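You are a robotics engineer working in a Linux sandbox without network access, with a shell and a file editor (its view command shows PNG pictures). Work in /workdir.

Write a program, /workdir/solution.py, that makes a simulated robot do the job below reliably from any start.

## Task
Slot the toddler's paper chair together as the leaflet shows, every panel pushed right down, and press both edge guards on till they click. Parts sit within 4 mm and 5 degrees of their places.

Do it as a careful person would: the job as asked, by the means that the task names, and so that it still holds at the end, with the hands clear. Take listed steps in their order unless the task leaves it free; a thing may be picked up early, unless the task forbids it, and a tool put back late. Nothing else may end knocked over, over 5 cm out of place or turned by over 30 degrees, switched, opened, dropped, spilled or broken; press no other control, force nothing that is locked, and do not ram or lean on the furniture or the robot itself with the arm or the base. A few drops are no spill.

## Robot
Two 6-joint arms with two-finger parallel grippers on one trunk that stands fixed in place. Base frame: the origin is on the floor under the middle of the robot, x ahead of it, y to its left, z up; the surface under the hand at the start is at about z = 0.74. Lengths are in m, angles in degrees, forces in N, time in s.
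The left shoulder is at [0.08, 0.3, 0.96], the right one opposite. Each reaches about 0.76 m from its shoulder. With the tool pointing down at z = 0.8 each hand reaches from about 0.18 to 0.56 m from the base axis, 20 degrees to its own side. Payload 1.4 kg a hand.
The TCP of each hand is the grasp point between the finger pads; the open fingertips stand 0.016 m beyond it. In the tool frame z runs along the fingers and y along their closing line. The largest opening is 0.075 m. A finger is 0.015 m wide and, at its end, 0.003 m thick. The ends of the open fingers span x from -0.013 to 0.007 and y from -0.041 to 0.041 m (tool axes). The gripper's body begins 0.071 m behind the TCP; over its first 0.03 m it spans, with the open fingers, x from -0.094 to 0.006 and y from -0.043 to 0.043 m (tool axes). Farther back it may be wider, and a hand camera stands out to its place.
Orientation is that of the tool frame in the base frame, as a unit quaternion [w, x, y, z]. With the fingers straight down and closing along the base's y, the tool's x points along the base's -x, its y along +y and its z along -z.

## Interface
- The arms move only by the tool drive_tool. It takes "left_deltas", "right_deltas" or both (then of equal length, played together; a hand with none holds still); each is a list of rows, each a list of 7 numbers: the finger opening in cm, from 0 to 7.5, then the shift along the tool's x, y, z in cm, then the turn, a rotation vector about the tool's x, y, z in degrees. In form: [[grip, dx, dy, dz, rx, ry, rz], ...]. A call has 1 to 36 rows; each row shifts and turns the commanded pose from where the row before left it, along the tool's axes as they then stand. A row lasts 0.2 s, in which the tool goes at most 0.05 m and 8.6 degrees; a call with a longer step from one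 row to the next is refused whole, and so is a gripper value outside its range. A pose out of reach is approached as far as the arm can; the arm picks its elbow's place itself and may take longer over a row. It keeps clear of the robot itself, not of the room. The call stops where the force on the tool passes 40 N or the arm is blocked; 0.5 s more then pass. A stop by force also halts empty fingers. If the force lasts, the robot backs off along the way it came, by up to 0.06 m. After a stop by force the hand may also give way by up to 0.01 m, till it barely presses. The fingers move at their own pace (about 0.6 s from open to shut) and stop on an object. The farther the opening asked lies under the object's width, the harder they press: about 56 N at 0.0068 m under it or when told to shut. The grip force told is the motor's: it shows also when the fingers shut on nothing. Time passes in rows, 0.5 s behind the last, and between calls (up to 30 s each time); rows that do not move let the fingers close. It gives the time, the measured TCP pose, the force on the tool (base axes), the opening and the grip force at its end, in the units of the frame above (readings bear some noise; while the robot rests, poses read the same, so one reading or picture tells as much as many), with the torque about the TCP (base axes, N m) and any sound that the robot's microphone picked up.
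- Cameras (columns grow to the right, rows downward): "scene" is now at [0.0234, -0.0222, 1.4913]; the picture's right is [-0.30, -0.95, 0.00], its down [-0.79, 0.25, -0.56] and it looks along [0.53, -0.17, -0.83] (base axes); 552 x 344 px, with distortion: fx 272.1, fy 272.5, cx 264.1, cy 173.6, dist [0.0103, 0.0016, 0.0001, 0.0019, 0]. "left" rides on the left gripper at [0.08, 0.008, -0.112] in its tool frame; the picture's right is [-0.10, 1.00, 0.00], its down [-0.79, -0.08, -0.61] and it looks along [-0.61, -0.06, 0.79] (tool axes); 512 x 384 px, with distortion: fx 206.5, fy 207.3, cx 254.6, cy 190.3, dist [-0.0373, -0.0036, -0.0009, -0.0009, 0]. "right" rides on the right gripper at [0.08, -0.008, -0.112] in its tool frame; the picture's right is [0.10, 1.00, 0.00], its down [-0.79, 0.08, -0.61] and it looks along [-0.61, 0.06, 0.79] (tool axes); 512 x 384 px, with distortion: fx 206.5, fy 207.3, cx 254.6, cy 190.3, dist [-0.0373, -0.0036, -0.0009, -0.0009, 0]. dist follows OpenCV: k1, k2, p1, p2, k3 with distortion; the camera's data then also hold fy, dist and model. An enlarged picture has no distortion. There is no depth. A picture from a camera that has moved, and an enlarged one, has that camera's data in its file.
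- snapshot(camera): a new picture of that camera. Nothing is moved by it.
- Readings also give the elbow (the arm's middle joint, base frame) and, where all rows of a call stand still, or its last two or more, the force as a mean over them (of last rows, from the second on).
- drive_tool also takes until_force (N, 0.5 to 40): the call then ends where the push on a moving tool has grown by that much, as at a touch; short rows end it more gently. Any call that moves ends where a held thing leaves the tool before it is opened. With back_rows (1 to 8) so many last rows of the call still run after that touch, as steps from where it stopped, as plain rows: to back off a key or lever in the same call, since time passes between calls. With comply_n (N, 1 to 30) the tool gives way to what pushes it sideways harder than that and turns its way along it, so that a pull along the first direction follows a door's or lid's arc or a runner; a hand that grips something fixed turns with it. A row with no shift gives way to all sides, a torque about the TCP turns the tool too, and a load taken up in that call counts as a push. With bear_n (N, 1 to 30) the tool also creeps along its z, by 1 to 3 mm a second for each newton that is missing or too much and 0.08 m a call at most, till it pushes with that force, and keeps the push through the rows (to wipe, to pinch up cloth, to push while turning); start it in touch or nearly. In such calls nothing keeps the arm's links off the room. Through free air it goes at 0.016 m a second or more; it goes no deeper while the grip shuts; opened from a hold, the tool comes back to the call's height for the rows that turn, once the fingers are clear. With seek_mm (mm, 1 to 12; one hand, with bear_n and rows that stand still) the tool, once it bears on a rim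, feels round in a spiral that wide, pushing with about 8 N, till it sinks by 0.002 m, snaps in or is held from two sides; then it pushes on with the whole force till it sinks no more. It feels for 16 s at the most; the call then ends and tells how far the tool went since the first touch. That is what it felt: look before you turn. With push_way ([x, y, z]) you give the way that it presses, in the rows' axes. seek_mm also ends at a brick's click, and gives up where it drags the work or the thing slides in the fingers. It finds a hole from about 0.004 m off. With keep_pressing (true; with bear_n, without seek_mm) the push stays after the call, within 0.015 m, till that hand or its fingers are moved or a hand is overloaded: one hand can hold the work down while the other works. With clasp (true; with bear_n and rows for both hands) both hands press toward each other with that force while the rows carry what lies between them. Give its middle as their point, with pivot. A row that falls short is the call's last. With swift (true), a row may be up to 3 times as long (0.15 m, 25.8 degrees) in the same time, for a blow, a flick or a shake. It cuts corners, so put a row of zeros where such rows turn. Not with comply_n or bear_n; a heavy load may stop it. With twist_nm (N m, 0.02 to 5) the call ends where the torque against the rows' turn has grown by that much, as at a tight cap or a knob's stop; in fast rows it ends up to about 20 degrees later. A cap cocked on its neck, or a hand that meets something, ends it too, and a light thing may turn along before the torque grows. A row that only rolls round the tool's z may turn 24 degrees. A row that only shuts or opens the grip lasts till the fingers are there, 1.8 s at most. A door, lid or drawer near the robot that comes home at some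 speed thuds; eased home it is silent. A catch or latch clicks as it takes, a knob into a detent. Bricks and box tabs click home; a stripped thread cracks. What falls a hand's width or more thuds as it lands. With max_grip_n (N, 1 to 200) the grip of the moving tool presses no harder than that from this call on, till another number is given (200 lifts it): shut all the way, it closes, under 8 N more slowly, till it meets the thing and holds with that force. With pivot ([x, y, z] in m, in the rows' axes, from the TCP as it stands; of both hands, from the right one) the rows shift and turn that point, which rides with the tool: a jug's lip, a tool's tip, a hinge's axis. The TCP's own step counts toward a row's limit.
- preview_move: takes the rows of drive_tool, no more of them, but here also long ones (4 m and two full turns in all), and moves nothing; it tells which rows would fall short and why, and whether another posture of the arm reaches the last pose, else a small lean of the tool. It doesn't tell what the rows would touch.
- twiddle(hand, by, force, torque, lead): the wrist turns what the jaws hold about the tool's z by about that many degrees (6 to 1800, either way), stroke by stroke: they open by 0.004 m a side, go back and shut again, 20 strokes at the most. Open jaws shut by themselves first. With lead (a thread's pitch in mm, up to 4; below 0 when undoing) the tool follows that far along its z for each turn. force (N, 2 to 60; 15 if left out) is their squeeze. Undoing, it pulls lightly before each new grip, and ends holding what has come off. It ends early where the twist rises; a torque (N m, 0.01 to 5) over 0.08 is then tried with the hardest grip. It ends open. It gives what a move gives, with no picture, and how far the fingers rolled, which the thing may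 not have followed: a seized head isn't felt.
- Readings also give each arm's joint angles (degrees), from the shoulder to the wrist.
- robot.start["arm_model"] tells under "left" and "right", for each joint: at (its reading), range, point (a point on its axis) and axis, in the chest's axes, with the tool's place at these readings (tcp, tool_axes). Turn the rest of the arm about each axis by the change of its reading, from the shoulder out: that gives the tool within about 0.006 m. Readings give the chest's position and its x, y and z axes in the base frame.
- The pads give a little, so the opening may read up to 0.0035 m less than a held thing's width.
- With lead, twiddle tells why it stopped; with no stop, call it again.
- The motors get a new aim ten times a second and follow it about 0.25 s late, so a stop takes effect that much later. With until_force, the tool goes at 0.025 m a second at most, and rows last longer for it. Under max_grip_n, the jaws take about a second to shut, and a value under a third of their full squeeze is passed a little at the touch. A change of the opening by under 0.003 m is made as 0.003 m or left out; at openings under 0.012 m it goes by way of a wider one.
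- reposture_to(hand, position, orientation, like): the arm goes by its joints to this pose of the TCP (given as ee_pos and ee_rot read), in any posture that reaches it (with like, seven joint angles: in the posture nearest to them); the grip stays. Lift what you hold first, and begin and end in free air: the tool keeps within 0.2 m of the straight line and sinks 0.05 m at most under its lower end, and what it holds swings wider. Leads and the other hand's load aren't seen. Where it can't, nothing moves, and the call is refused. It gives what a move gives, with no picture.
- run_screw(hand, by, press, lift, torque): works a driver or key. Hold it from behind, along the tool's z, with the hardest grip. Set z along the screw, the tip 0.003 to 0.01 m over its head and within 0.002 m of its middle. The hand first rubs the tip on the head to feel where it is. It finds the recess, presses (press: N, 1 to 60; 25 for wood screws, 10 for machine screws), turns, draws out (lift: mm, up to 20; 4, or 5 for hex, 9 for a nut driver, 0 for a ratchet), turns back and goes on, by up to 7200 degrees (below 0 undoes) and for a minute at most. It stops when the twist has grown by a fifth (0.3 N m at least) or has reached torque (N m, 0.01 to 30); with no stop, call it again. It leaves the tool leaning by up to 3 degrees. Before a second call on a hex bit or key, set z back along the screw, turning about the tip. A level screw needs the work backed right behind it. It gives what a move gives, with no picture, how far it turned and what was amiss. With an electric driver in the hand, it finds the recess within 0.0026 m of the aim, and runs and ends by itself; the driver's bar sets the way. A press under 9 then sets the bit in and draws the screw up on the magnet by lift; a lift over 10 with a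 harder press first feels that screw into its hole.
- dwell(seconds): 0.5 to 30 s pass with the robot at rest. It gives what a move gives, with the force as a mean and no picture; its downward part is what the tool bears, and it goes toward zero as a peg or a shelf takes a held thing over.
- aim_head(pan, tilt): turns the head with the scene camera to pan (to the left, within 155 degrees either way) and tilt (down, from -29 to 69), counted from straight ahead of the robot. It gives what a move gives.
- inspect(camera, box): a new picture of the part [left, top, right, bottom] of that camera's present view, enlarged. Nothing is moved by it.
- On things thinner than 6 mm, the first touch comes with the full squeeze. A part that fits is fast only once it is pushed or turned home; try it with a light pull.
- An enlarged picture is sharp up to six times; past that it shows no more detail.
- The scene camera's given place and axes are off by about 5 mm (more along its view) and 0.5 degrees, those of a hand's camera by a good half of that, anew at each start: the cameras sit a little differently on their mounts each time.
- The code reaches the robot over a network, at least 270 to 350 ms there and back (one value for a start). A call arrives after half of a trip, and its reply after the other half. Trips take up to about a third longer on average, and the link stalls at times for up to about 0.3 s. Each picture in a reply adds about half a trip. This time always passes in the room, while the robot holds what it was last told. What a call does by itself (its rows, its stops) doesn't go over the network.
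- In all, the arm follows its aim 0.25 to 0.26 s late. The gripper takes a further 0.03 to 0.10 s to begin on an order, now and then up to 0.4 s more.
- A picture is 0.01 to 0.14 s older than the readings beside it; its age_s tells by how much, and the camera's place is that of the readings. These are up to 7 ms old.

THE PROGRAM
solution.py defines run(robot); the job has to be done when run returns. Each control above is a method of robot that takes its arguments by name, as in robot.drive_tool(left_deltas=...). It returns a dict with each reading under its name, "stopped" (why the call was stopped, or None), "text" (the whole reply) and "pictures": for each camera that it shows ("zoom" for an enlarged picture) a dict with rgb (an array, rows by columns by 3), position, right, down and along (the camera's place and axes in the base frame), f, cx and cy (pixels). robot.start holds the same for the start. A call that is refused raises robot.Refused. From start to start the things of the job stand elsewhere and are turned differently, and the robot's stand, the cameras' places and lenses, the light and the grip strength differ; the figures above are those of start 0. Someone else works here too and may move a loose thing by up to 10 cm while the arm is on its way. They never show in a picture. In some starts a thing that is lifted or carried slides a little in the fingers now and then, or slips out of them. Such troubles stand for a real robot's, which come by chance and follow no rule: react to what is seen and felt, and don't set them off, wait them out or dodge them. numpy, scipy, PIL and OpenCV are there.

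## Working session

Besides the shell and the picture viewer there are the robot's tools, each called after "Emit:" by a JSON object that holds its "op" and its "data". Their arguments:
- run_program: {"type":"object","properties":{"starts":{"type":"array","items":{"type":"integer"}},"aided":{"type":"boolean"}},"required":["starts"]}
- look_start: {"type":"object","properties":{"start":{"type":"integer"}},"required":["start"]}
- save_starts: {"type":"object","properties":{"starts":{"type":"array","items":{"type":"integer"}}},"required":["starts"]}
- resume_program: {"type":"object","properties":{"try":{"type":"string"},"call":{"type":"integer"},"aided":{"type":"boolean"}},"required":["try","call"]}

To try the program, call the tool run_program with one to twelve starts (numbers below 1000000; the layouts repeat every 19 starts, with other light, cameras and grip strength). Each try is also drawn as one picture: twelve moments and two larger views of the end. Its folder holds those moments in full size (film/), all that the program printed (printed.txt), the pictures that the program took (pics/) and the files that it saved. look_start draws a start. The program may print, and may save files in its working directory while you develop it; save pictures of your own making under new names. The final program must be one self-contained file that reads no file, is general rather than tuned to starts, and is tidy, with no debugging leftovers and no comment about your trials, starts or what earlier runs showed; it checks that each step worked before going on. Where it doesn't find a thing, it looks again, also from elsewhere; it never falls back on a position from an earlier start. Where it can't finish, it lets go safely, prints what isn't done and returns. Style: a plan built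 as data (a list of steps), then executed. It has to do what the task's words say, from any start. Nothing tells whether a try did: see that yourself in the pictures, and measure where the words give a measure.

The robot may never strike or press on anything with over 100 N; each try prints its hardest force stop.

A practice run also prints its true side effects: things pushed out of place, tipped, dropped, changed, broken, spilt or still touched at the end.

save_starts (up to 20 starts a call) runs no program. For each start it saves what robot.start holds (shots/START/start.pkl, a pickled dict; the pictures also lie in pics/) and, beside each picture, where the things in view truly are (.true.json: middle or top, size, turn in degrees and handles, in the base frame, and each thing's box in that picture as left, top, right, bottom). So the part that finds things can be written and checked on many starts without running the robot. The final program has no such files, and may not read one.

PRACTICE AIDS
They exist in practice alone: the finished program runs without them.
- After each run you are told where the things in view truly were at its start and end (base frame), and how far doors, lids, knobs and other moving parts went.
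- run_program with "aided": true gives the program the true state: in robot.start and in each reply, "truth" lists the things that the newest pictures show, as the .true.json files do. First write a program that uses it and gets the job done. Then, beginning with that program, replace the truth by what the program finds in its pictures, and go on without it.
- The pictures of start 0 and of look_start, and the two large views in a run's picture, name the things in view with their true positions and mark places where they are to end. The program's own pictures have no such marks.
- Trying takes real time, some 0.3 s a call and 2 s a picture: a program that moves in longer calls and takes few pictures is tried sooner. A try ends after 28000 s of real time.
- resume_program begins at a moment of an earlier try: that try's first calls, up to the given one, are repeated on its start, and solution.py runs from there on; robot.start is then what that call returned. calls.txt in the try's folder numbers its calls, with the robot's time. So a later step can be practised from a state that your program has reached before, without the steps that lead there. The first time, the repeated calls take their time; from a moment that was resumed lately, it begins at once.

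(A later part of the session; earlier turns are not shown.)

```bash
cd /workdir/dev; cat src/40_arm.py src/50_hand.py
```

```text
# ---------------------------------------------------------------- arms

UPPER_ARM, FOREARM, WRIST, WRIST_MOTOR = 0.264, 0.2523, 0.074, 0.075
SHOULDER_OUT, ELBOW_BEND = 0.02, 13.76 * DEG
WRIST_TO_TCP = np.array([0.044, 0.0, 0.166])
JOINTS = [0, 1, 3, 4, 5, 6]
FINGER = [(15, 5, -9, 3), (5, 6, -16, 5), (-5, 6, -26, 8), (-15, 6, -35, 12), (-25, 6, -45, 15),
          (-35, 6, -55, 19), (-45, 7, -68, 23), (-55, 8, -90, 26), (-66, 8, -96, 26)]  # z, x, x, thickness


def hand_balls(opening):
    """Balls (x, y, z, radius) that fill the gripper; the fingers' come first."""
    balls = []
    for z, front, back, thick in FINGER:
        r = thick / 2
        for x in np.linspace(back + r, front - r, int((front - back) / max(thick, 9)) + 2):
            balls += [(x, s * (opening / MM / 2 + r), min(z, 15 - r), r) for s in (-1, 1)]
    balls += [(x, y, -83, 13) for x in (-83, -64, -44, -24, -5) for y in (-32, -11, 11, 32)]
    balls += [(-44, 0, z, 33) for z in (-115, -140, -166)] + [(-85, 0, -103, 16)]
    balls += [(x, 0, -119, 11) for x in (5, 25, 45, 65)] + [(86, 0, -115, 20)]
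    return np.array(balls) * MM


def hand_shape(opening):
    """The gripper as boxes, a little too large, to tell what it hides."""
    boxes = [((-100, 9), (-47, 47), (-97, -68)), ((-80, -10), (-34, 34), (-200, -97))]
    for (z0, *_), (z1, front, back, thick) in zip(FINGER, FINGER[1:]):
        half = opening / MM / 2
        boxes += [((back - 1, front + 1), sorted((s * (half - 1), s * (half + thick + 1))), (z1, z0 + 2)) for s in (-1, 1)]
    return Shape(boxes)


CAMERA_BOOM = Shape([((-10, 72), (-14, 14), (-127, -111)), ((70, 103), (-22, 22), (-132, -98))])
LINKS = [Shape([((-half, length / MM + 0.8 * half), (-half, half), (-half, half))])
         for length, half in ((UPPER_ARM, 62), (FOREARM, 48), (WRIST, 54), (WRIST_MOTOR, 38))]


class Arm:
    """Kinematics of one arm, for many poses at once."""

    def __init__(self, start, side):
        model = start["arm_model"][side]
        self.side, self.sign = side, 1 if side == "left" else -1
        points = np.array(model["point"]) @ np.array(start["chest axes"]) + start["chest position"]
        self.base = np.r_[points[0, :2], points[1, 2]]
        self.limits = np.array(model["range"])[JOINTS] * DEG

    def forward(self, q):
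        """Tool poses, and the places of shoulder, elbow, wrist, hand joint and that joint's motor."""
        q = np.atleast_2d(q)
        swing, tip = -self.sign * q[:, :1], q[:, 1:4].sum(1, keepdims=True)
        out = np.cos(swing) * X + np.sin(swing) * Y
        across = np.cross(Z, out)

        def way(angle):
            return np.sin(angle) * out + np.cos(angle) * Z

        shoulder = self.base + SHOULDER_OUT * out
        elbow = shoulder + UPPER_ARM * way(q[:, 1:2])
        wrist = elbow + FOREARM * way(q[:, 1:2] + q[:, 2:3] - ELBOW_BEND)
        hand = wrist + WRIST * way(tip)
        lean, roll = self.sign * (q[:, 4:5] - np.pi / 2), -self.sign * q[:, 5:]
        z = np.cos(lean) * way(tip) + np.sin(lean) * across
        plain = np.cross(across, way(tip))
        x = np.cos(roll) * plain + np.sin(roll) * np.cross(z, plain)
        T = np.tile(np.eye(4), (len(q), 1, 1))
        T[:, :3, :3] = np.stack([x, np.cross(z, x), z], axis=2)
        T[:, :3, 3] = hand + T[:, :3, :3] @ WRIST_TO_TCP
        return T, np.stack([shoulder, elbow, wrist, hand, hand - WRIST_MOTOR * plain], axis=1)

    def solve(self, T):
        """Joint angles for tool poses, and the room left to the nearest limit (degrees, or mm of reach)."""
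        T = np.reshape(T, (-1, 4, 4))
        x, z = T[:, :3, 0], T[:, :3, 2]
        hand = T[:, :3, 3] - T[:, :3, :3] @ WRIST_TO_TCP - self.base
        out = unit(hand * [1, 1, 0])
        across = np.cross(Z, out)
        tip = np.arctan2((z * out).sum(1), z[:, 2]) % (2 * np.pi)
        link = np.sin(tip)[:, None] * out + np.cos(tip)[:, None] * Z
        plain = np.cross(across, link)
        wrist = hand - WRIST * link - SHOULDER_OUT * out
        reach = np.linalg.norm(wrist, axis=1)
        bend = np.arccos(np.clip((reach ** 2 - UPPER_ARM ** 2 - FOREARM ** 2) / (2 * UPPER_ARM * FOREARM), -1, 1))
        lift = (np.arctan2((wrist * out).sum(1), wrist[:, 2])
                - np.arctan2(FOREARM * np.sin(bend), UPPER_ARM + FOREARM * np.cos(bend)))
        q = np.c_[-self.sign * np.arctan2(out[:, 1], out[:, 0]), lift, bend + ELBOW_BEND, tip - lift - bend - ELBOW_BEND,
                  np.pi / 2 + self.sign * np.arcsin(np.clip((z * across).sum(1), -1, 1)),
                  -self.sign * np.arctan2((x * np.cross(z, plain)).sum(1), (x * plain).sum(1))]
        room = np.minimum(q - self.limits[:, 0], self.limits[:, 1] - q) / DEG - [0, 0, 0, 0, 8, 0]
        return q, np.minimum(room.min(1), (UPPER_ARM + FOREARM - reach) / MM / 2)

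    def slopes(self, q):
        """How the tool shifts and turns, in its own axes, with each joint."""
        poses = self.forward(q + np.vstack([np.zeros(6), 1e-4 * np.eye(6)]))[0]
        return np.array([twist(poses[0], T) for T in poses[1:]]).T / 1e-4

    def link_balls(self, joints):
        """Balls along the links, from the places of the joints."""
        rows = [(0, 0.0, 60), (0, 0.35, 50), (0, 0.7, 55), (1, 0.0, 65), (1, 0.25, 50), (1, 0.5, 40), (1, 0.75, 38),
                (2, 0.0, 44), (2, 0.6, 48), (3, 0.55, 38), (3, 1.0, 40)]
        return (np.stack([joints[:, k] * (1 - s) + joints[:, k + 1] * s for k, s, _ in rows], axis=1),
                np.array([r for *_, r in rows]) * MM)

    def link_bodies(self, q):
        """The links as boxes, to tell what they hide."""
        joints = self.forward(q)[1][0]
        across = unit(np.cross(Z, joints[0] - self.base))
        return [Body("link", link, pose(np.c_[unit(b - a), across, np.cross(unit(b - a), across)], a))
                for a, b, link in zip(joints, joints[1:], LINKS)]


def clearance(centres, radii, bodies, far=0.04):
    """For each set of balls (sets, balls, 3): its least distance from the bodies, up to far."""
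    least = np.full(len(centres), far)
    low, high = centres.min((0, 1)) - radii.max() - far, centres.max((0, 1)) + radii.max() + far
    for body in bodies:
        corners = body.corners()
        if (corners.min(0) > high).any() or (corners.max(0) < low).any():
            continue
        local = apply(inverse(body.T), centres)
        hull = body.shape.hull
        sets, balls = np.nonzero((np.maximum(hull[0] - local, local - hull[1]).max(2) < radii + far))
        if len(sets):
            near = local[sets, balls][:, None]
            outside = np.maximum(body.shape.boxes[:, 0] - near, near - body.shape.boxes[:, 1])
            apart = np.linalg.norm(outside.clip(0), axis=2) + outside.max(2).clip(None, 0)
            np.minimum.at(least, sets, apart.min(1) - radii[balls])
    return least


def overlap(body, others):
    """The share of a body that lies within the outer bounds of others."""
    points = apply(body.T, body.shape.inside)
    return sum(np.mean(((local > other.shape.hull[0]) & (local < other.shape.hull[1])).all(1))
               for other in others for local in [apply(inverse(other.T), points)])


def carried(T, balls):
    """Where balls that ride on the tool are at each of its poses."""
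    return balls[:, :3] @ T[:, :3, :3].transpose(0, 2, 1) + T[:, None, :3, 3]


DOWNWARD = np.array([[-1.0, 0, 0], [0, 1, 0], [0, 0, -1]])


def top_grip(at, tilt, spin=0.0):
    """A tool pose in a part's axes: fingers down and closing along y, tipped toward x, spun about the vertical."""
    return pose(Z * spin, at) @ pose(-Y * tilt) @ pose(DOWNWARD)


# ---------------------------------------------------------------- hands

PARKED = np.array([-65.0, 10, 85, 70, 90, 0]) * DEG
STIFFNESS = np.array([80.0, 80, 80, 10, 10, 10])  # N m per radian
ROW_SHIFT, ROW_TURN = 0.046, 8.0 * DEG


class Trouble(Exception):
    """A step did not go as it should."""


class Offsets:
    """Learns from pictures how the true joints and tool differ from their readings."""

    TOOL = spread(3, 0.4)

    def __init__(self, arm):
        self.arm, self.seen = arm, []
        self.postures, self.weights, self.tool = np.zeros((0, 6)), np.zeros((0, 6)), np.eye(4)

    def likeness(self, q, ages):
        apart = ((q[:, None] - self.postures) ** 2).sum(2)
        return DEG ** 2 * (2.0 ** 2 + 0.7 ** 2 * np.exp(-apart / 1.5) + 0.25 ** 2 * np.exp(-apart / 0.3 - ages / 2))

    def joints(self, q):
        q = np.atleast_2d(q)
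        return self.likeness(q, np.arange(len(self.postures))[::-1]) @ self.weights

    def true(self, q):
        """True tool poses and joint places at joint readings."""
        T, joints = self.arm.forward(q + self.joints(q))
        return T @ self.tool, joints

    def reading(self, T):
        """The joint readings at which the tool truly has these poses, and the room left to the limits."""
        true, room = self.arm.solve(T @ inverse(self.tool))
        q = true - self.joints(true - self.joints(true))
        return q, np.minimum(room, self.arm.solve(self.arm.forward(q)[0])[1])

    def doubt(self, T):
        """From 0 to 1: how unlike all postures seen so far the one for this pose is."""
        return np.linalg.norm(self.postures - self.reading(T)[0], axis=1).min(initial=1.2) / 1.2

    def learn(self, q, T, sigma):
        self.seen = self.seen[-39:] + [(q, T, sigma, self.arm.slopes(q))]
        postures, poses, sigmas, slopes = (np.array(column) for column in zip(*self.seen))
        count = len(postures)
        self.postures, self.weights, self.tool = postures, np.zeros((count, 6)), np.eye(4)
        alike = self.likeness(postures, abs(np.arange(count)[:, None] - np.arange(count)))
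        rows = slopes.reshape(-1, 6)
        gram = (rows @ rows.T * np.kron(alike, np.ones((6, 6))) + np.kron(np.ones((count, count)), np.diag(self.TOOL ** 2)))
        noise, pull = np.hypot(sigmas, spread(0.3, 0.08)).ravel() ** 2, np.zeros((count, 6))
        for _ in range(3):
            guess = self.arm.forward(postures + alike @ self.weights)[0] @ self.tool
            left = np.ravel([twist(A, B) for A, B in zip(guess, poses)]) - noise * pull.ravel()
            pull += np.linalg.solve(gram + np.diag(noise), left).reshape(count, 6)
            self.weights = np.einsum("nij,ni->nj", slopes, pull)
            self.tool = moved(np.eye(4), self.TOOL ** 2 * pull.sum(0))


class Hand:
    def __init__(self, cell, side):
        self.cell, self.side, self.arm = cell, side, Arm(cell.reading, side)
        self.offsets = Offsets(self.arm)
        self.command, self.opening = self.read(), min(0.075, self.tells("opening"))
        self.load, self.hold, self.width = None, None, 0.0
        picture = cell.reading["pictures"][side]
        self.camera = View(picture, inverse(self.command) @ camera_pose(picture))

    def tells(self, name):
        return self.cell.reading[f"{self.side}_{name}"]

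    def read(self):
        w, *v = self.tells("ee_rot")
        return pose(Rotation.from_quat([*v, w]).as_matrix(), self.tells("ee_pos"))

    def joints(self):
        return self.arm.solve(self.read())[0][0]

    def where(self):
        return self.offsets.true(self.joints())[0][0]

    def take(self, part, hold):
        self.load, self.hold, self.width, part.on = part, hold, float(self.tells("opening")), self
        part.T = self.where() @ hold

    def bodies(self, q=None):
        """Gripper, camera and links at these joint readings, or where they are now."""
        q = self.joints() if q is None else q
        T = self.offsets.true(q)[0][0]
        return [Body("hand", hand_shape(self.tells("opening")), T), Body("camera", CAMERA_BOOM, T),
                *self.arm.link_bodies(q + self.offsets.joints(q))]

    # ------------------------------------------------------------ moving

    def rows(self, postures):
        """Rows that lead the command through these joint readings, none of them too long."""
        rows = []
        for T in self.arm.forward(postures)[0]:
            for count in range(int(max(np.linalg.norm(twist(self.command, T).reshape(2, 3), axis=1)
                                       / [0.049, 8.5 * DEG])) + 1, 0, -1):
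                step = twist(self.command, T) / count
                self.command = moved(self.command, step)
                rows.append([self.opening * 100, *(step[:3] * 100).tolist(), *(step[3:] / DEG).tolist()])
        return rows

    def play(self, postures, **options):
        """Moves through joint readings. Returns why the move was stopped, if it was."""
        start, rows = self.command, self.rows(postures)
        for first in range(0, len(rows), 36):
            reply = self.cell.call("drive_tool", **{self.side + "_deltas": rows[first:first + 36]}, **options)
            if "row's line" in (reply["stopped"] or ""):
                way = twist(start, self.command)
                self.command = moved(start, way * (twist(start, self.read())[:3] @ way[:3] / max(way[:3] @ way[:3], 1e-9)).clip(0, 1))
                return reply["stopped"]
            if reply["stopped"] or "now the measured" in reply["text"] or "out of reach" in reply["text"]:
                self.command = self.read()
                return reply["stopped"] or "out of reach"
        return None

    def aim(self):
        return self.arm.solve(self.command)[0][0]

    def grip(self, opening, **options):
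        self.opening = float(opening)
        self.play(self.aim(), **options)
        return self.tells("opening")

    def straight(self, T, speed=0.1, onward=False, **options):
        """Takes the tool along a line to a true pose; onward keeps the lead that the command has over it."""
        lead = (self.aim() - self.joints()) * onward
        start = self.offsets.true(self.aim() - lead)[0][0]
        way = twist(start, T)
        count = int(max(np.linalg.norm(way[:3]) / speed * 5, np.linalg.norm(way[3:]) / ROW_TURN * 1.5)) + 1
        postures, room = self.offsets.reading(np.array([moved(start, way * k / count) for k in range(1, count + 1)]))
        if room.min() < -1:
            raise Trouble(f"the {self.side} arm cannot reach there")
        return self.play(postures + lead, **options)

    def leaning(self, q, force):
        """The command at which the joints' springs push the tool straight down with a force."""
        down = -self.arm.forward(q)[0][0, 2, :3]
        return q + self.arm.slopes(q)[:3].T @ down * force / STIFFNESS

    def lean(self, T, force):
        """Pushes straight down with the tool, which something holds up at a true pose."""
        goal = self.leaning(self.offsets.reading(T)[0][0], force)
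        return self.play(np.linspace(self.aim(), goal, int(abs(goal - self.aim()).max() / (2.5 * DEG)) + 3)[1:])

    def settle(self, T, within=1.0 * MM):
        """Makes up for the joints' friction till the readings put the tool at a true pose."""
        goal = self.offsets.reading(T)[0][0]
        for _ in range(4):
            off = twist(self.where(), T)
            if np.linalg.norm(off * [1, 1, 0.5, 0.1, 0.1, 0.1]) < within:
                break
            self.play(self.aim() + goal - self.joints())

    def paced(self, corners):
        """Joint readings along a path, one per row, slow at its ends."""
        fine = np.vstack([np.linspace(a, b, 40) for a, b in zip(corners, corners[1:])])
        T = self.arm.forward(fine)[0]
        turns = Rotation.from_matrix(T[:-1, :3, :3].transpose(0, 2, 1) @ T[1:, :3, :3]).magnitude()
        rows = np.max([np.linalg.norm(np.diff(T[:, :3, 3], axis=0), axis=1) / ROW_SHIFT, turns / ROW_TURN,
                       abs(np.diff(fine, axis=0)).max(1) / (10 * DEG)], axis=0)
        gone = np.r_[0, np.cumsum(rows)]
        steps = np.r_[0.5, np.ones(int(gone[-1])), 0.5]
        marks = np.cumsum(steps) * gone[-1] / steps.sum()
        return np.array([np.interp(marks, gone, joint) for joint in fine.T]).T

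    def travel(self, goal, opening=None):
        """Goes round everything to joint readings or to a true pose."""
        if goal.ndim == 2:
            (goal,), (room,) = self.offsets.reading(goal)
            if room < -1:
                raise Trouble(f"the {self.side} arm cannot reach there")
        self.opening = self.opening if opening is None else opening
        stopped = self.play(self.paced(self.route(self.aim(), goal)))
        if stopped:
            raise Trouble(f"the {self.side} arm was stopped on its way: {stopped}")
        lag = twist(self.command, self.read())
        self.command = moved(self.command, lag * np.clip(np.linalg.norm(lag * [1, 1, 1, 0.2, 0.2, 0.2]) / 0.012, 0.1, 1))

    def park(self):
        if abs(self.aim() - PARKED).max() > 0.1:
            self.travel(PARKED)

    # ------------------------------------------------------------ keeping clear

    def room(self, q, obstacles, balls):
        """How far links, and balls that ride on the tool, keep from the obstacles at these joint readings."""
        T, joints = self.offsets.true(q)
        links, radii = self.arm.link_balls(joints)
        riding = carried(T, balls)
        own = np.linalg.norm(riding[:, ::3, None] - links[:, None, :7], axis=3) - balls[::3, 3, None] - radii[:7]
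        ahead = ((joints[:, 3] - joints[:, 0]) * unit(joints[:, 0] - self.arm.base)).sum(1)
        return np.min([clearance(riding, balls[:, 3], obstacles), clearance(links, radii, obstacles),
                       own.min((1, 2)) + 0.01, ahead - 0.07], axis=0)

    def ease(self, *stations):
        """For candidate tool poses at several stations, each given with an opening and its obstacles:
        the least room to limits (degrees) and obstacles (mm). The fingertips may come closer."""
        least = np.full(len(stations[0][0]), 12.0)
        for poses, opening, obstacles in stations:
            q, room = self.offsets.reading(poses)
            least, balls = np.minimum(least, room), hand_balls(opening)
            balls[balls[:, 2] > -0.03, 3] -= 10 * MM
            hopeful = np.flatnonzero(least > -3)
            for some in np.array_split(hopeful, len(hopeful) // 100 + 1) if len(hopeful) else ():
                least[some] = np.minimum(least[some], self.room(q[some], obstacles, balls) / MM)
        return least

    def route(self, start, goal):
        """Corners of a clear path between two joint readings, found by two trees that grow toward each other."""
        obstacles = self.cell.obstacles(self)
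        balls = hand_balls(max(self.opening, self.tells("opening")))
        if self.load:
            riding = self.load.shape.balls
            balls = np.vstack([balls, np.c_[apply(self.hold, riding[:, :3]), riding[:, 3]]])
        ends = np.array([start, goal])
        at_ends = self.room(ends, obstacles, balls) - 2 * MM
        random = np.random.default_rng(0)

        def reached(a, b):
            """The last clear posture on the way from a to b."""
            q = np.linspace(a, b, int(np.linalg.norm((b - a) * [1, 1, 1, 0.7, 0.6, 0.4]) / 0.04) + 2)
            needed = (at_ends + 0.03 * np.linalg.norm(q[:, None] - ends, axis=2)).min(1).clip(None, 0.03)
            for first in range(0, len(q), 10):
                blocked = self.room(q[first:first + 10], obstacles, balls) < needed[first:first + 10]
                if blocked.any():
                    return q[max(0, first + blocked.argmax() - 1)]
            return b

        def grow(tree, toward):
            path = min(tree, key=lambda p: np.linalg.norm(p[-1] - toward))
            end = reached(path[-1], toward)
            if end is toward or np.linalg.norm(end - path[-1]) > 0.05:
                path = path + [end]
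                tree.append(path)
            return path

        trees, target = [[[start]], [[goal]]], goal
        for turn in range(600):
            near = grow(trees[turn % 2], target)
            far = grow(trees[1 - turn % 2], near[-1])
            if far[-1] is near[-1]:
                break
            target = ends[random.integers(2)] + (goal - start) * random.uniform(-0.4, 0.4) + [0, -0.15, -0.1, 0.1, 0, 0]
            target += random.normal(size=6) * min(0.7, 0.15 + turn / 150)
            target = target.clip(*(self.arm.limits + np.outer([5, 55, 22, 5, 15, 5], [DEG, 0]) - [0, 6 * DEG]).T)
        else:
            raise Trouble(f"the {self.side} arm finds no clear way")
        path = (near + far[::-1])[::-1 if turn % 2 else 1]
        path = [start] + [b for a, b in zip(path, path[1:]) if b is not a]
        for _ in range(24):
            if len(path) < 3:
                break
            first, last = np.sort(random.choice(len(path) - 1, 2, replace=False))
            a, b = (path[k] + (path[k + 1] - path[k]) * s for k, s in zip((first, last), random.uniform(-0.5, 1.5, 2).clip(0, 1)))
            if reached(a, b) is b:
                path = path[:first + 1] + [a, b] + path[last + 1:]
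        return path
```

```bash
cd /workdir/dev; cat src/60_cell.py
```

```text
# ---------------------------------------------------------------- what stands where

TABLE_TOP = 0.74
HEAD_TILT = 53
ON_TABLE = spread([2, 2, 0.3], [0.05, 0.05, 0.4])
IN_HAND = spread([3, 2, 3], [0.6, 2.5, 0.6]), spread([3, 2, 3], [2.2, 2.5, 1])  # thin things, wide things
TABLE = Body("table", Shape([((-300, 1500), (-1500, 1500), (640, 740))]), np.eye(4))
TRUNK = Body("trunk", Shape([((-300, 170), (-450, 450), (640, 862)), ((-300, 10), (-70, 70), (640, 1600)),
                             ((-300, 80), (-110, 110), (1400, 1600))]), np.eye(4))
RACK = [("rear bar", BAR, 0, -119, "brown"), ("front bar", BAR, 0, -85, "brown"),  # panels in the stand's axes
        ("right rib", RIB, 40, -51, "brown"), ("middle rib", RIB, 40, -17, "brown"), ("left rib", RIB, 40, 17, "brown"),
        ("yellow slat", SLAT, 0, 51, "yellow"), ("green slat", SLAT, 0, 85, "green"), ("red slat", SLAT, 0, 119, "red")]
SHAPES = {"channel": CHANNEL, **{name: shape for name, shape, *_ in RACK}}


class Cell:
    """The robot and everything on its table."""

    def __init__(self, robot):
        self.robot, self.reading = robot, dict(robot.start)
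        self.left, self.right = self.hands = Hand(self, "left"), Hand(self, "right")
        self.head_fix, self.wide = np.eye(4), None
        self.frame = Body("frame", FRAME, shift(Z * TABLE_TOP))
        self.stand = Body("stand", STAND, shift(Z * TABLE_TOP), "grey")
        self.things = [self.frame, self.stand] + [
            Body(name, shape, self.stand.T @ shift([x * MM, y * MM, PLATE * MM - shape.hull[0, 2]]), colour, self.stand)
            for name, shape, x, y, colour in RACK]
        self.beyond = []

    def call(self, control, **arguments):
        try:
            reply = getattr(self.robot, control)(**arguments)
        except self.robot.Refused as refusal:
            raise Trouble(f"{control} was refused: {refusal}") from None
        self.reading.update(reply)
        for hand in self.hands:
            if hand.load:
                hand.load.T = hand.where() @ hand.hold
                if hand.tells("opening") < hand.width - 3.5 * MM:
                    part, part.on, hand.load, hand.command = hand.load, None, None, hand.read()
                    raise Trouble(f"the {part.name} slipped out of the {hand.side} hand")
        return reply

    def named(self, name):
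        return next(body for body in self.things if body.name == name)

    def waiting(self, name):
        """The parts of this name that are not in the chair yet."""
        parts = [body for body in self.things if body.name == name and body.on is not self.frame]
        if not parts:
            raise Trouble(f"the {name} is not found")
        return parts

    def placed(self, name, place):
        """The part of this name that was let go at a place in the chair, if there is one."""
        return next((part for part in self.group(self.frame) if part.name == name
                     and np.linalg.norm((part.T - self.frame.T @ place)[:2, 3]) < 0.02), None)

    def group(self, body):
        return [body] + [part for part in self.things if part.on is body]

    def other(self, hand):
        return self.right if hand is self.left else self.left

    def fixtures(self, but=None):
        return [TABLE, TRUNK, *self.beyond, *(body for body in self.things if body is not but)]

    def obstacles(self, hand):
        return self.fixtures(hand.load) + self.other(hand).bodies()

    def make_way(self, hand):
        """Parks the other hand."""
        self.other(hand).park()

    # ------------------------------------------------------------ pictures

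    def head_view(self, points=None):
        """The scene camera's picture, enlarged on these points if any are given."""
        if points is None:
            picture = self.call("snapshot", camera="scene")["pictures"]["scene"]
        else:
            picture = self.call("inspect", camera="scene", box=self.wide.box_round(points, 6))["pictures"]["zoom"]
        return View(picture, camera_pose(picture) @ self.head_fix, self.left.bodies() + self.right.bodies())

    def hand_view(self, hand, points=None):
        if points is None:
            picture = self.call("snapshot", camera=hand.side)["pictures"][hand.side]
        else:
            box = hand.camera.box_round(apply(inverse(hand.where()), points), 2.5)
            picture = self.call("inspect", camera=hand.side, box=box)["pictures"]["zoom"]
        covers = hand.bodies()[:1] + self.other(hand).bodies()
        return View(picture, hand.where() @ inverse(hand.read()) @ camera_pose(picture), covers)

    def observe(self, hand, points, loose=(), detail=None):
        """Corrects the places of a hand, its load and the things around from new pictures, and returns these.

        The scene camera is enlarged on points, the hand's on detail. loose pairs parts with how far they may be off.
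        """
        near = [self.hand_view(hand)] + ([] if detail is None else [self.hand_view(hand, detail)])
        views = near + [self.head_view(points)]
        standing = [b for b in self.things if b.on is not hand]
        tool = Body("tool", None, hand.where())
        held = [hand.load] if hand.load else []
        freedoms = [Freedom(self.group(b), b.T, ON_TABLE) for b in standing if not b.on]
        for freedom in freedoms[:2]:
            if agreement(views[-1:], freedom.members, self.things)[1] > 100:
                if match(freedom, views[-1:], freedom.members, self.things, (0.9, 4), 0.68) < 0.55:
                    raise Trouble(f"the {freedom.members[0].name} is not where it was")
        doubt = hand.offsets.doubt(tool.T)
        freedoms.append(Freedom([tool, *near, *(v.covers[0] for v in near), *held], tool.T, spread(3 + 5 * doubt, 0.9 + 1.4 * doubt)))
        match(freedoms[-1], near, standing, held, (1, 1.6, 2.6), 0.66)
        singles = [Freedom([part], part.T, sigma) for part, sigma in loose]
        for single in singles:
            match(single, views, single.members, self.things, (1, 2.5), 0.66)
        for part in held:
            singles.append(Freedom([part], tool.T, IN_HAND[hand.width > 0.02]))
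            plain = agreement(views[-1:], held, self.things)[1] > 45
            match(singles[-1], views, held, self.things, (0.4, 1, 2.5) if plain else (0.1, 1, 2.5), 0.8 if plain else 0.5)
        sigmas = refine(freedoms + singles, views, self.things, reaches=(3, 3, 2, 2, 2, 2))
        share, count = agreement(near, standing, self.things)
        if share > 0.52 and count >= 20:
            hand.offsets.learn(hand.joints(), tool.T, sigmas[len(freedoms) - 1])
        elif count >= 100:
            raise Trouble(f"the {hand.side} hand's camera does not show what it should")
        for holder in self.hands:
            if holder.load:
                holder.hold = inverse(holder.where()) @ holder.load.T
        return views

    # ------------------------------------------------------------ finding things

    def find(self, body, xs, ys, yaws):
        """Finds the frame or the stand, with all that is slotted into it."""
        group = self.group(body)
        for T in sweep(self.wide, group, xs, ys, yaws * DEG):
            motion = T @ inverse(body.T)
            for member in group:
                member.T = motion @ member.T
            view = self.head_view(np.vstack([member.corners() for member in group]))
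            freedom = Freedom(group, body.T, spread([6, 6, 0.1], [0.01, 0.01, 1.5]))
            search(freedom, [view], group)
            camera = Freedom([view], view.T, spread([4, 4, 7], 0.4) * (0.1 if self.beyond else 1))
            before = view.T
            refine([freedom, camera], [view], group)
            if agreement([view], group, group)[0] > 0.55:
                view.T = before
                return view
        raise Trouble(f"the {body.name} is not found")

    def find_furniture(self):
        """Finds frame and stand, and levels the scene camera by them."""
        views = [self.find(self.frame, np.arange(0.28, 0.7, 0.008), np.arange(-0.28, 0.3, 0.008), np.arange(-42, 43, 3))]
        views.append(self.find(self.stand, np.arange(0.26, 0.7, 0.01), self.frame.T[1, 3] + np.arange(0.22, 0.5, 0.006),
                               np.arange(-27, 28, 3)))
        before = views[0].T
        freedoms = [Freedom(self.group(b), b.T, spread([8, 8, 0.1], [0.01, 0.01, 1.5])) for b in (self.frame, self.stand)]
        freedoms.append(Freedom(views, before, spread([4, 4, 7], 0.4) * (0.1 if self.beyond else 1)))
        refine(freedoms, views, self.group(self.frame) + self.group(self.stand), reaches=(7, 6, 5, 4, 3, 2, 2, 2))
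        self.head_fix = self.head_fix @ inverse(before) @ views[0].T
        self.wide.T = self.wide.T @ inverse(before) @ views[0].T

    def find_channels(self, count):
        """Finds the channels that still lie to the right of the frame."""
        probe = Body("channel", CHANNEL, shift(Z * (TABLE_TOP + PLATE * MM - CHANNEL.hull[0, 2])))
        top = np.array(list(itertools.product(np.linspace(-135, 135, 10), (-15, 0, 15), [26.5]))) * MM
        places = sweep(self.wide, [probe], np.arange(0.24, 0.7, 0.008), np.arange(-0.75, self.frame.T[1, 3] - 0.1, 0.005),
                       np.arange(-45, 46, 3) * DEG, self.things, count + 8, top)
        found = []
        for T in places:
            channel = Body("channel", CHANNEL, T)
            if len(found) == count or overlap(channel, found) > 0.3:
                continue
            view = self.head_view(channel.corners())
            freedom = Freedom([channel], T @ shift(Z * CHANNEL.hull[1, 2]), spread([6, 5, 2], [5, 0.4, 2]))
            search(freedom, [view], [channel], self.things + found, 900)
            refine([freedom], [view], [channel], self.things + found)
            if overlap(channel, found) < 0.05 and agreement([view], [channel], self.things + found)[0] > 0.6:
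                found.append(channel)
        if len(found) < count:
            raise Trouble("a channel is not found")
        self.things += found

    def survey(self):
        """With both arms parked: finds everything that is not in a hand."""
        self.wide = self.head_view()
        self.things = [b for b in self.things if b.on or b in (self.frame, self.stand)]
        self.find_furniture()
        missing = len(CHANNEL_X) - sum(b.shape is CHANNEL for b in self.things)
        if missing:
            self.find_channels(missing)
        if not self.beyond:
            self.beyond = self.unknown_ground()

    def unknown_ground(self):
        """Boxes that keep the arms from whatever else stands behind the channels or left of the stand."""
        back = max(b.corners()[:, 0].max() for b in self.things if b.shape is CHANNEL) / MM + 30
        side, left = (f(b.corners()[:, 1]) / MM for f, b in ((np.min, self.frame), (np.max, self.stand)))
        return [Body("beyond", Shape([box]), np.eye(4)) for box in (((back, 1200), (-900, side - 30), (740, 1010)),
                                                                  ((100, 1200), (left + 50, 1200), (740, 870)))]

    def begin(self):
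        """Raises both hands, swings them out of the scene camera's way and looks at the table."""
        rows = {}
        for hand in self.hands:
            raised = hand.arm.solve(shift(Z * 0.12) @ hand.command)[0][0]
            rows[hand.side + "_deltas"] = hand.rows(hand.paced([hand.aim(), raised, PARKED]))
        length = max(map(len, rows.values()))
        self.call("drive_tool", **{k: r + [[r[-1][0], 0, 0, 0, 0, 0, 0]] * (length - len(r)) for k, r in rows.items()})
        self.call("aim_head", pan=0, tilt=HEAD_TILT)
        self.survey()
```

```bash
cd /workdir/dev; cat src/70_panels.py src/75_slats.py
```

```text
# ---------------------------------------------------------------- slotting parts in from above

HALF_TURN = pose(Z * np.pi)
PANEL_SPREAD = spread([3, 1, 0.5], [1.5, 0.3, 0.4])
SEATED_SPREAD = spread([1.2, 0.8, 5], [1.0, 1.5, 0.3])


class Kind:
    """How a kind of part is taken from above and slotted in (mm)."""

    def __init__(self, side, width, opening, depth, spots, catches=(), release=-1, grip=200, loose=PANEL_SPREAD):
        self.side, self.spots, self.grip, self.loose = side, spots, grip, loose
        self.width, self.opening, self.depth, self.release = (v * MM for v in (width, opening, depth, release))
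        self.catches = np.array(catches) * MM


KINDS = {BAR: Kind("left", 6, 26, 8, (-90, -76, -44, -30, -16, 16, 30, 44, 76, 90), (90, 45)),
         RIB: Kind("left", 6, 26, 8, (-75, -25, 25, 75), (70, 35)),
         SLAT: Kind("left", 6, 26, 6, range(-120, 121, 15)),
         FRAME: Kind("left", 6, 26, 8, (-58.5, -8.5), loose=ON_TABLE),
         CHANNEL: Kind("right", 48, 63, -3, range(-120, 121, 15), (47, 22), 15, 30, spread([4, 3, 1.5], [3, 0.4, 1.5]))}


def raised(T, height):
    return shift(Z * height) @ T


def upright(part):
    """A part's pose if it were stood up straight about the middle of its top."""
    top = Z * part.shape.hull[1, 2]
    return pose(np.cross(part.T[:3, 1], part.T[:3, 1] * [1, 1, 0]), apply(part.T, top)) @ pose(part.T[:3, :3]) @ shift(-top)


def top_grips(shape):
    """Candidate tool poses on a part's top edge, and what each costs."""
    kind = KINDS[shape]
    options = list(itertools.product(kind.spots, range(-35, 61, 5), (0, 180)))
    grips = np.array([top_grip([0, 0, 0], tilt * DEG, spin * DEG) for _, tilt, spin in options])
    grips[:, :3, 3] = [(spot * MM, 0, shape.hull[1, 2] - kind.depth) for spot, *_ in options]
    balls = hand_balls(kind.width)
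    balls = balls[balls[:, 2] < -0.07]
    balls[-1, 3] += 0.015
    free = clearance(carried(grips, balls), balls[:, 3], [Body("part", shape, np.eye(4))]) > 4 * MM
    return grips[free], np.array([abs(spot) / 40 + abs(tilt) / 25 for spot, tilt, _ in options])[free]


def plan_top_grip(cell, part, place):
    """The best grip for taking a part and slotting it in: its ease, and the tool's pose on the part."""
    kind = KINDS[part.shape]
    hand = getattr(cell, kind.side)
    obstacles, (grips, costs) = cell.fixtures(part), top_grips(part.shape)
    if abs(part.T[2, 1]) > 3 * DEG:
        grips, costs = np.vstack([grips, inverse(part.T) @ upright(part) @ grips]), np.r_[costs, costs + 3]
    poses = part.T @ grips
    taking = hand.ease((poses, kind.opening, obstacles), (raised(poses, 0.1), kind.opening, []))
    grips, costs, taking = grips[taking > -3], costs[taking > -3], taking[taking > -3]
    best = [(-99, -99, None)]
    for way in (place, place @ HALF_TURN) if len(grips) else ():
        poses = cell.frame.T @ way @ grips
        ease = np.minimum(taking, hand.ease((raised(poses, kind.release), kind.width + 0.012, obstacles),
                                            (raised(poses, kind.catches[0] + 0.025), kind.width, obstacles)))
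        k = (ease - costs * (ease > 4) * 0.7 - 4 * (ease <= 4)).argmax()
        best.append((ease[k] - 0.7 * costs[k], ease[k], grips[k]))
    return max(best, key=lambda option: option[0])[1:]


def get_bearings(cell, hand, over):
    """Before a hand's first job: looks down on things from high above, to learn how far its readings are off."""
    if not hand.offsets.seen:
        middle = over.T[:3, 3]
        options = np.array(list(itertools.product((0, 0.04, 0.08, 0.12), (0, 0.04), (0, 10, 20, 30))))
        poses = np.array([top_grip([min(middle[0], 0.48) - back, middle[1], 0.96 + up], tilt * DEG) for back, up, tilt in options])
        q, room = hand.offsets.reading(poses)
        ease = np.minimum(room, hand.room(q, cell.obstacles(hand), hand_balls(0.075)) / MM - 30)
        hand.travel(poses[(ease.clip(None, 5) - options @ [20, 20, 0.08]).argmax()])
        cell.observe(hand, over.corners())


def close_in(cell, hand, goal, points, loose=(), within=3 * MM, detail=lambda: None):
    """Looks and corrects till the tool truly stands at the pose that goal() gives."""
    for _ in range(4):
        views = cell.observe(hand, points(), loose, detail())
        for part in [part for part, _ in loose] + ([hand.load] if hand.load else []):
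            share, count = agreement(views, [part], cell.things)
            if share < 0.5 or count < 8:
                raise Trouble(f"the {part.name} is not where it was")
        off = np.linalg.norm(twist(hand.where(), goal()) * [1, 1, 1, 0.14, 0.14, 0.14])
        if off > within:
            hand.straight(goal())
        hand.settle(goal(), within / 3)
        if off < 2 * within:
            return
    raise Trouble(f"the {hand.side} hand does not come to rest in its place")


def grasp_from_above(cell, hand, part, grip):
    """Closes a hand on a part's top edge, and returns the part's pose in the tool."""
    kind = KINDS[part.shape]

    def above(height):
        return raised(part.T @ grip, height)

    hand.travel(above(0.05 + 0.025 * hand.offsets.doubt(above(0))), kind.opening)
    close_in(cell, hand, lambda: above(0.04), part.corners, [(part, kind.loose)], 6 * MM)
    if hand.straight(above(0), until_force=14):
        raise Trouble(f"the fingers met something on their way down to the {part.name}")
    hand.settle(above(0), 2 * MM)
    hold = inverse(hand.where()) @ part.T
    if abs(hand.grip(0, max_grip_n=kind.grip) - kind.width + MM) > 3 * MM:
        hand.grip(kind.opening)
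        raise Trouble(f"the fingers did not close on the {part.name}")
    return centred(hold, kind.width)


def take_from_above(cell, hand, part, grip):
    hand.take(part, grasp_from_above(cell, hand, part, grip))
    hand.straight(raised(hand.where(), 0.1), 0.15)
    cell.observe(hand, part.corners())


def centred(hold, width):
    """A part's pose in the tool once the fingers have closed on it. They square only what is thin."""
    across = hold[:3, abs(hold[1, :3]).argmax()]
    if width < 0.02:
        hold, across = pose(np.cross(across, Y * np.sign(across[1]))) @ hold, Y
    return shift(Y * (across @ (Z * 0.008 - hold[:3, 3])) / across[1]) @ hold


def let_go(hand, on, by=0.012):
    part = hand.load
    hand.load, part.on = None, on
    hand.grip(min(0.075, hand.tells("opening") + by))


def lower_in(cell, hand, place, catches, release, past=0.014):
    """Lowers the held part into its slots in stages, to release above its place.

    catches are the heights at which it can come down on a rim: first if it is off across, then if it is off along.
    There it is lifted a little, looked at and tried beside that spot.
    """
    part, beside = hand.load, np.zeros(3)

    def above(height):
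        return raised(cell.frame.T @ place @ shift(beside) @ inverse(hand.hold), height)

    def passes(catch):
        goal = max(catch - past, release)
        for height in (catch + 0.005, goal):
            hand.straight(above(height), onward=True)
            print("   lowered", round(height / MM), (twist(cell.frame.T @ place, part.T) * [1e3, 1e3, 1e3, 57, 57, 57]).round(1))
        return (part.T - cell.frame.T @ place)[2, 3] < max(goal + 0.004, catch - 0.007)

    hand.travel(shift(-cell.frame.T[:3, 0] * 0.01) @ above(catches[0] + 0.03 + 0.015 * hand.offsets.doubt(above(catches[0]))))
    close_in(cell, hand, lambda: above(catches[0] + 0.014), lambda: around(cell, part))
    for axis, catch in zip((1, 0), catches):
        nudges = iter((0, 3, -3, 6, -6))
        while not passes(catch):
            hand.straight(above(catch + 0.014))
            nudge = next(nudges, None)
            if nudge is None:
                hand.straight(above(catches[0] + 0.02))
                raise Trouble(f"the {part.name} does not go into its slots")
            cell.observe(hand, around(cell, part))
            beside[axis] = nudge * MM
            hand.settle(above(catch + 0.014))
    if catches[-1] - past > release:
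        hand.straight(above(release), onward=True)
        print("   lowered", round(release / MM), (twist(cell.frame.T @ place, part.T) * [1e3, 1e3, 1e3, 57, 57, 57]).round(1))


def look_at_seat(cell, hand, part, place):
    """Looks how far a part that was let go stands off its place, at its worst corner."""
    part.T = cell.frame.T @ place
    views = cell.observe(hand, around(cell, part))
    share = match(Freedom([part], part.T, SEATED_SPREAD), views, [part], cell.things, (0.3, 1, 3), 0.8)
    print("   seated", round(share, 2), (twist(cell.frame.T @ place, part.T) * [1e3, 1e3, 1e3, 57, 57, 57]).round(1))
    if share < 0.5:
        part.on = None
        raise Trouble(f"the {part.name} is not in its place")
    return abs(part.corners() - apply(cell.frame.T @ place, part.shape.corners))[:, 2].max()


def press_down(cell, part):
    """Presses with closed fingers on the top of a part, toward its higher end."""
    options = list(itertools.product((25, 75, 100), (-20, -10, 0, 10, 20, 30, 65, 75, 85), (90, -90)))
    top, end = part.shape.hull[1, 2], np.sign(part.T[2, 0]) or 1
    touches = np.array([top_grip([end * spot * MM, 0, top], tilt * DEG, spin * DEG)
                        @ shift([0.002, 0, -0.015] if tilt < 45 else [-0.005, 0, -0.007]) for spot, tilt, spin in options])
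    poses, costs = part.T @ touches, np.array([abs(tilt) / 30 - spot / 40 for spot, tilt, _ in options])
    ease = np.array([hand.ease((raised(poses, 0.04), 0, []), (poses, 0, cell.fixtures(part))) for hand in cell.hands])
    h, k = np.unravel_index((ease - costs * (ease > 4) - 4 * (ease <= 4)).argmax(), ease.shape)
    if ease[h, k] < 0:
        raise Trouble(f"the top of the {part.name} cannot be reached")
    hand, touch = cell.hands[h], poses[k]
    cell.make_way(hand)
    hand.travel(raised(touch, 0.04), 0)
    close_in(cell, hand, lambda: raised(touch, 0.02), lambda: around(cell, part))
    for height in (0.008, -0.006):
        hand.straight(raised(touch, height), onward=True)
    for force in (4, 8, 0):
        hand.lean(raised(touch, (hand.where() - touch)[2, 3]), force)
    hand.straight(raised(hand.where(), 0.04))
    return hand


def see_home(cell, hand, part, place):
    """Makes sure that a part is right down in its slots."""
    for _ in range(3):
        if look_at_seat(cell, hand, part, place) < 3 * MM:
            return
        hand = press_down(cell, part)
    raise Trouble(f"the {part.name} does not go right down")


def fetch(cell, hand, parts, place):
    """Takes the handiest of these parts from above."""
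    cell.make_way(hand)
    get_bearings(cell, hand, parts[0].on or parts[len(parts) // 2])
    (ease, grip), part = max(((plan_top_grip(cell, part, place), part) for part in parts),
                             key=lambda option: min(option[0][0], 6) + 100 * option[1].T[1, 3])
    if ease < 0:
        raise Trouble(f"the {part.name} cannot be reached")
    print("   grip", round(ease), round(grip[0, 3] / MM), round(np.arcsin(grip[0, 2]) / DEG), round(np.arcsin(grip[1, 2]) / DEG))
    take_from_above(cell, hand, part, grip)


def slot_in(cell, name, place):
    """Lowers a cross bar, rib or channel into its slots."""
    kind = KINDS[SHAPES[name]]
    hand = getattr(cell, kind.side)
    if not cell.placed(name, place):
        if not hand.load:
            fetch(cell, hand, cell.waiting(name), place)
        part = hand.load
        ways = np.array([place, place @ HALF_TURN])
        poses = cell.frame.T @ ways @ inverse(hand.hold)
        way = ways[hand.ease((raised(poses, kind.release), kind.width, cell.fixtures(part)), (raised(poses, 0.07), kind.width, [])).argmax()]
        lower_in(cell, hand, way, kind.catches, kind.release)
        let_go(hand, cell.frame)
        part.T = cell.frame.T @ place
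        hand.straight(raised(hand.where(), 0.05))
    see_home(cell, hand, cell.placed(name, place), place)


def around(cell, part):
    """Points that the scene camera should take in to show a part and the chair under it."""
    seat = list(itertools.product((-0.148, 0.148), (-0.125, 0.125), [SEAT * MM - 0.04]))
    return np.vstack([part.corners(), apply(cell.frame.T, seat)])


def in_chair(x, y, z, turn=0):
    return pose(Z * turn * DEG, np.array([x, y, z]) * MM)


# ---------------------------------------------------------------- back slats

SLAT_WIDTH = 0.052
SLAT_GUIDED = 0.022
SLAT_RELEASE = 0.018
PITCHES = [0, 10, 20]


def backed(T, distance):
    return T @ shift(-Z * distance)


def slat_stroke(place):
    """How far above its place a slat is clear of its slots."""
    step_top = max(box[1, 2] for box in FRAME.boxes if abs(box[1, 0] - place[0, 3] + 4 * MM) < MM)
    return step_top + SLAT_WIDTH / 2 - place[2, 3]


def plan_edge_grip(cell, slat, place):
    """The right hand's grip across the slat's long edges, from the front: its ease and the tool's pose on the slat."""
    options = list(itertools.product(range(-30, 31, 15), range(-30, 31, 10), PITCHES))
    grips = np.array([pose(Z * swing * DEG, X * spot * MM) @ pose(-X * (90 + pitch) * DEG) @ pose(Z * np.pi, -Z * 0.006 * (1 - pitch / 20))
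                      for spot, swing, pitch in options])
    costs = np.array([abs(spot) / 15 + abs(swing) / 8 + pitch / 4 for spot, swing, pitch in options])
    poses, obstacles = cell.frame.T @ place @ grips, cell.fixtures(slat)
    ease = cell.right.ease((raised(poses, SLAT_RELEASE), SLAT_WIDTH + 0.006, obstacles),
                           (backed(raised(poses, SLAT_RELEASE), 0.03), SLAT_WIDTH + 0.006, obstacles),
                           (raised(poses, slat_stroke(place) + 0.025), SLAT_WIDTH, obstacles))
    k = (ease - 0.5 * costs).argmax()
    return ease[k], grips[k]


def plan_hand_over(cell, slat, second):
    """The left hand's grip on a slat, and a pose in the air at which the right hand can take it with its own grip."""
    obstacles, (grips, costs) = cell.fixtures(slat), top_grips(SLAT)
    taking = cell.left.ease((slat.T @ grips, KINDS[SLAT].opening, obstacles), (raised(slat.T @ grips, 0.1), 0.006, []))
    balls, taker = hand_balls(KINDS[SLAT].opening), [Body("hand", shape, backed(second, gap))
                                                    for shape in (hand_shape(0.075), CAMERA_BOOM) for gap in (0, 0.06)]
    taking = np.minimum(taking, clearance(carried(grips, balls), balls[:, 3], taker) / MM - 25)
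    usable = taking > min(8, taking.max() - 2)
    grips, costs = grips[usable], costs[usable]
    places = np.array([pose(Z * yaw * DEG, [x, y, z]) for x, y, z, yaw in itertools.product(
        np.arange(0.3, 0.55, 0.04), np.arange(-0.12, 0.2, 0.06), (1.0, 1.06, 1.12), range(-90, 1, 15))])
    receiving = np.minimum(clearance(carried(places, SLAT.balls), SLAT.balls[:, 3], obstacles) / MM - 20, cell.right.ease(
        (places @ second, 0.075, obstacles), (backed(places @ second, 0.06), 0.075, obstacles)))
    places, receiving = places[receiving > 5], receiving[receiving > 5]
    giving = np.minimum(*(cell.left.offsets.reading(raised(places[:, None] @ grips, up).reshape(-1, 4, 4))[1] for up in (0, 0.04)))
    merit = np.minimum(giving.reshape(len(places), -1), receiving[:, None]) - 0.5 * costs
    merit -= 15 * np.linalg.norm(places[:, :3, 3] - apply(cell.frame.T, [-0.06, 0, 0.28]), axis=1)[:, None]
    for p, g in zip(*np.unravel_index(np.argsort(-merit.ravel())[:400], merit.shape)):
        T = (places[p] @ grips[g])[None]
        giver = cell.left.bodies(cell.left.offsets.reading(T)[0][0])
        q = cell.right.offsets.reading(places[p] @ second)[0]
        if cell.right.room(q, giver, hand_balls(0.075))[0] > 0.025 and cell.left.ease((T, 0.026, obstacles))[0] > 8:
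            return grips[g], places[p]
    raise Trouble(f"no place is found for handing the {slat.name} over")


def hand_over(cell, slat, second):
    """Takes a slat out of the stand by its faces and passes it to the right hand."""
    left, right = cell.hands
    cell.make_way(left)
    get_bearings(cell, left, cell.stand)
    first, meeting = plan_hand_over(cell, slat, second)
    take_from_above(cell, left, slat, first)
    left.travel(meeting @ inverse(left.hold))
    cell.observe(left, slat.corners())
    right.travel(backed(slat.T @ second, 0.06), 0.075)
    close_in(cell, right, lambda: backed(slat.T @ second, 0.04), slat.corners, [(slat, spread(2, 0.8))], 5 * MM)
    if right.straight(slat.T @ second, until_force=12):
        right.straight(backed(right.where(), 0.04))
        raise Trouble(f"the right hand met something on its way to the {slat.name}")
    right.settle(slat.T @ second)
    hold = inverse(right.where()) @ slat.T
    if abs(right.grip(0, max_grip_n=30) - SLAT_WIDTH + MM) > 3 * MM:
        right.grip(0.075)
        right.straight(backed(right.where(), 0.04))
        raise Trouble(f"the right hand did not close on the {slat.name}")
    let_go(left, None, 0.02)
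    right.take(slat, shift(-Y * hold[1, 3]) @ hold)
    left.straight(raised(left.where(), 0.045))
    left.park()
    cell.observe(right, slat.corners())


def slot_slat(cell, name, place):
    """Lowers a back slat into its slots by its edges; once they guide it, it only rests on the lower finger."""
    hand = cell.right
    if not cell.placed(name, place):
        slat = cell.waiting(name)[0]
        if not hand.load:
            ease, grip = plan_edge_grip(cell, slat, place)
            print("   edge grip", round(ease, 1), grip[:3, 3].round(3), grip[:3, 2].round(2))
            if ease < 0:
                raise Trouble(f"the place of the {name} cannot be reached")
            hand_over(cell, slat, grip)
        lower_in(cell, hand, place, [slat_stroke(place)], slat_stroke(place) - SLAT_GUIDED, SLAT_GUIDED)
        let_go(hand, cell.frame, 0.004)
        slat.T = cell.frame.T @ place
        hand.straight(raised(slat.T @ inverse(hand.hold), SLAT_RELEASE), 0.05, onward=True)
        print("   loose", (twist(slat.T, hand.where() @ hand.hold) * [1e3, 1e3, 1e3, 57, 57, 57]).round(1))
        hand.opening += 0.003
        hand.straight(backed(hand.where(), 0.035), 0.03, onward=True)
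    see_home(cell, hand, cell.placed(name, place), place)
```

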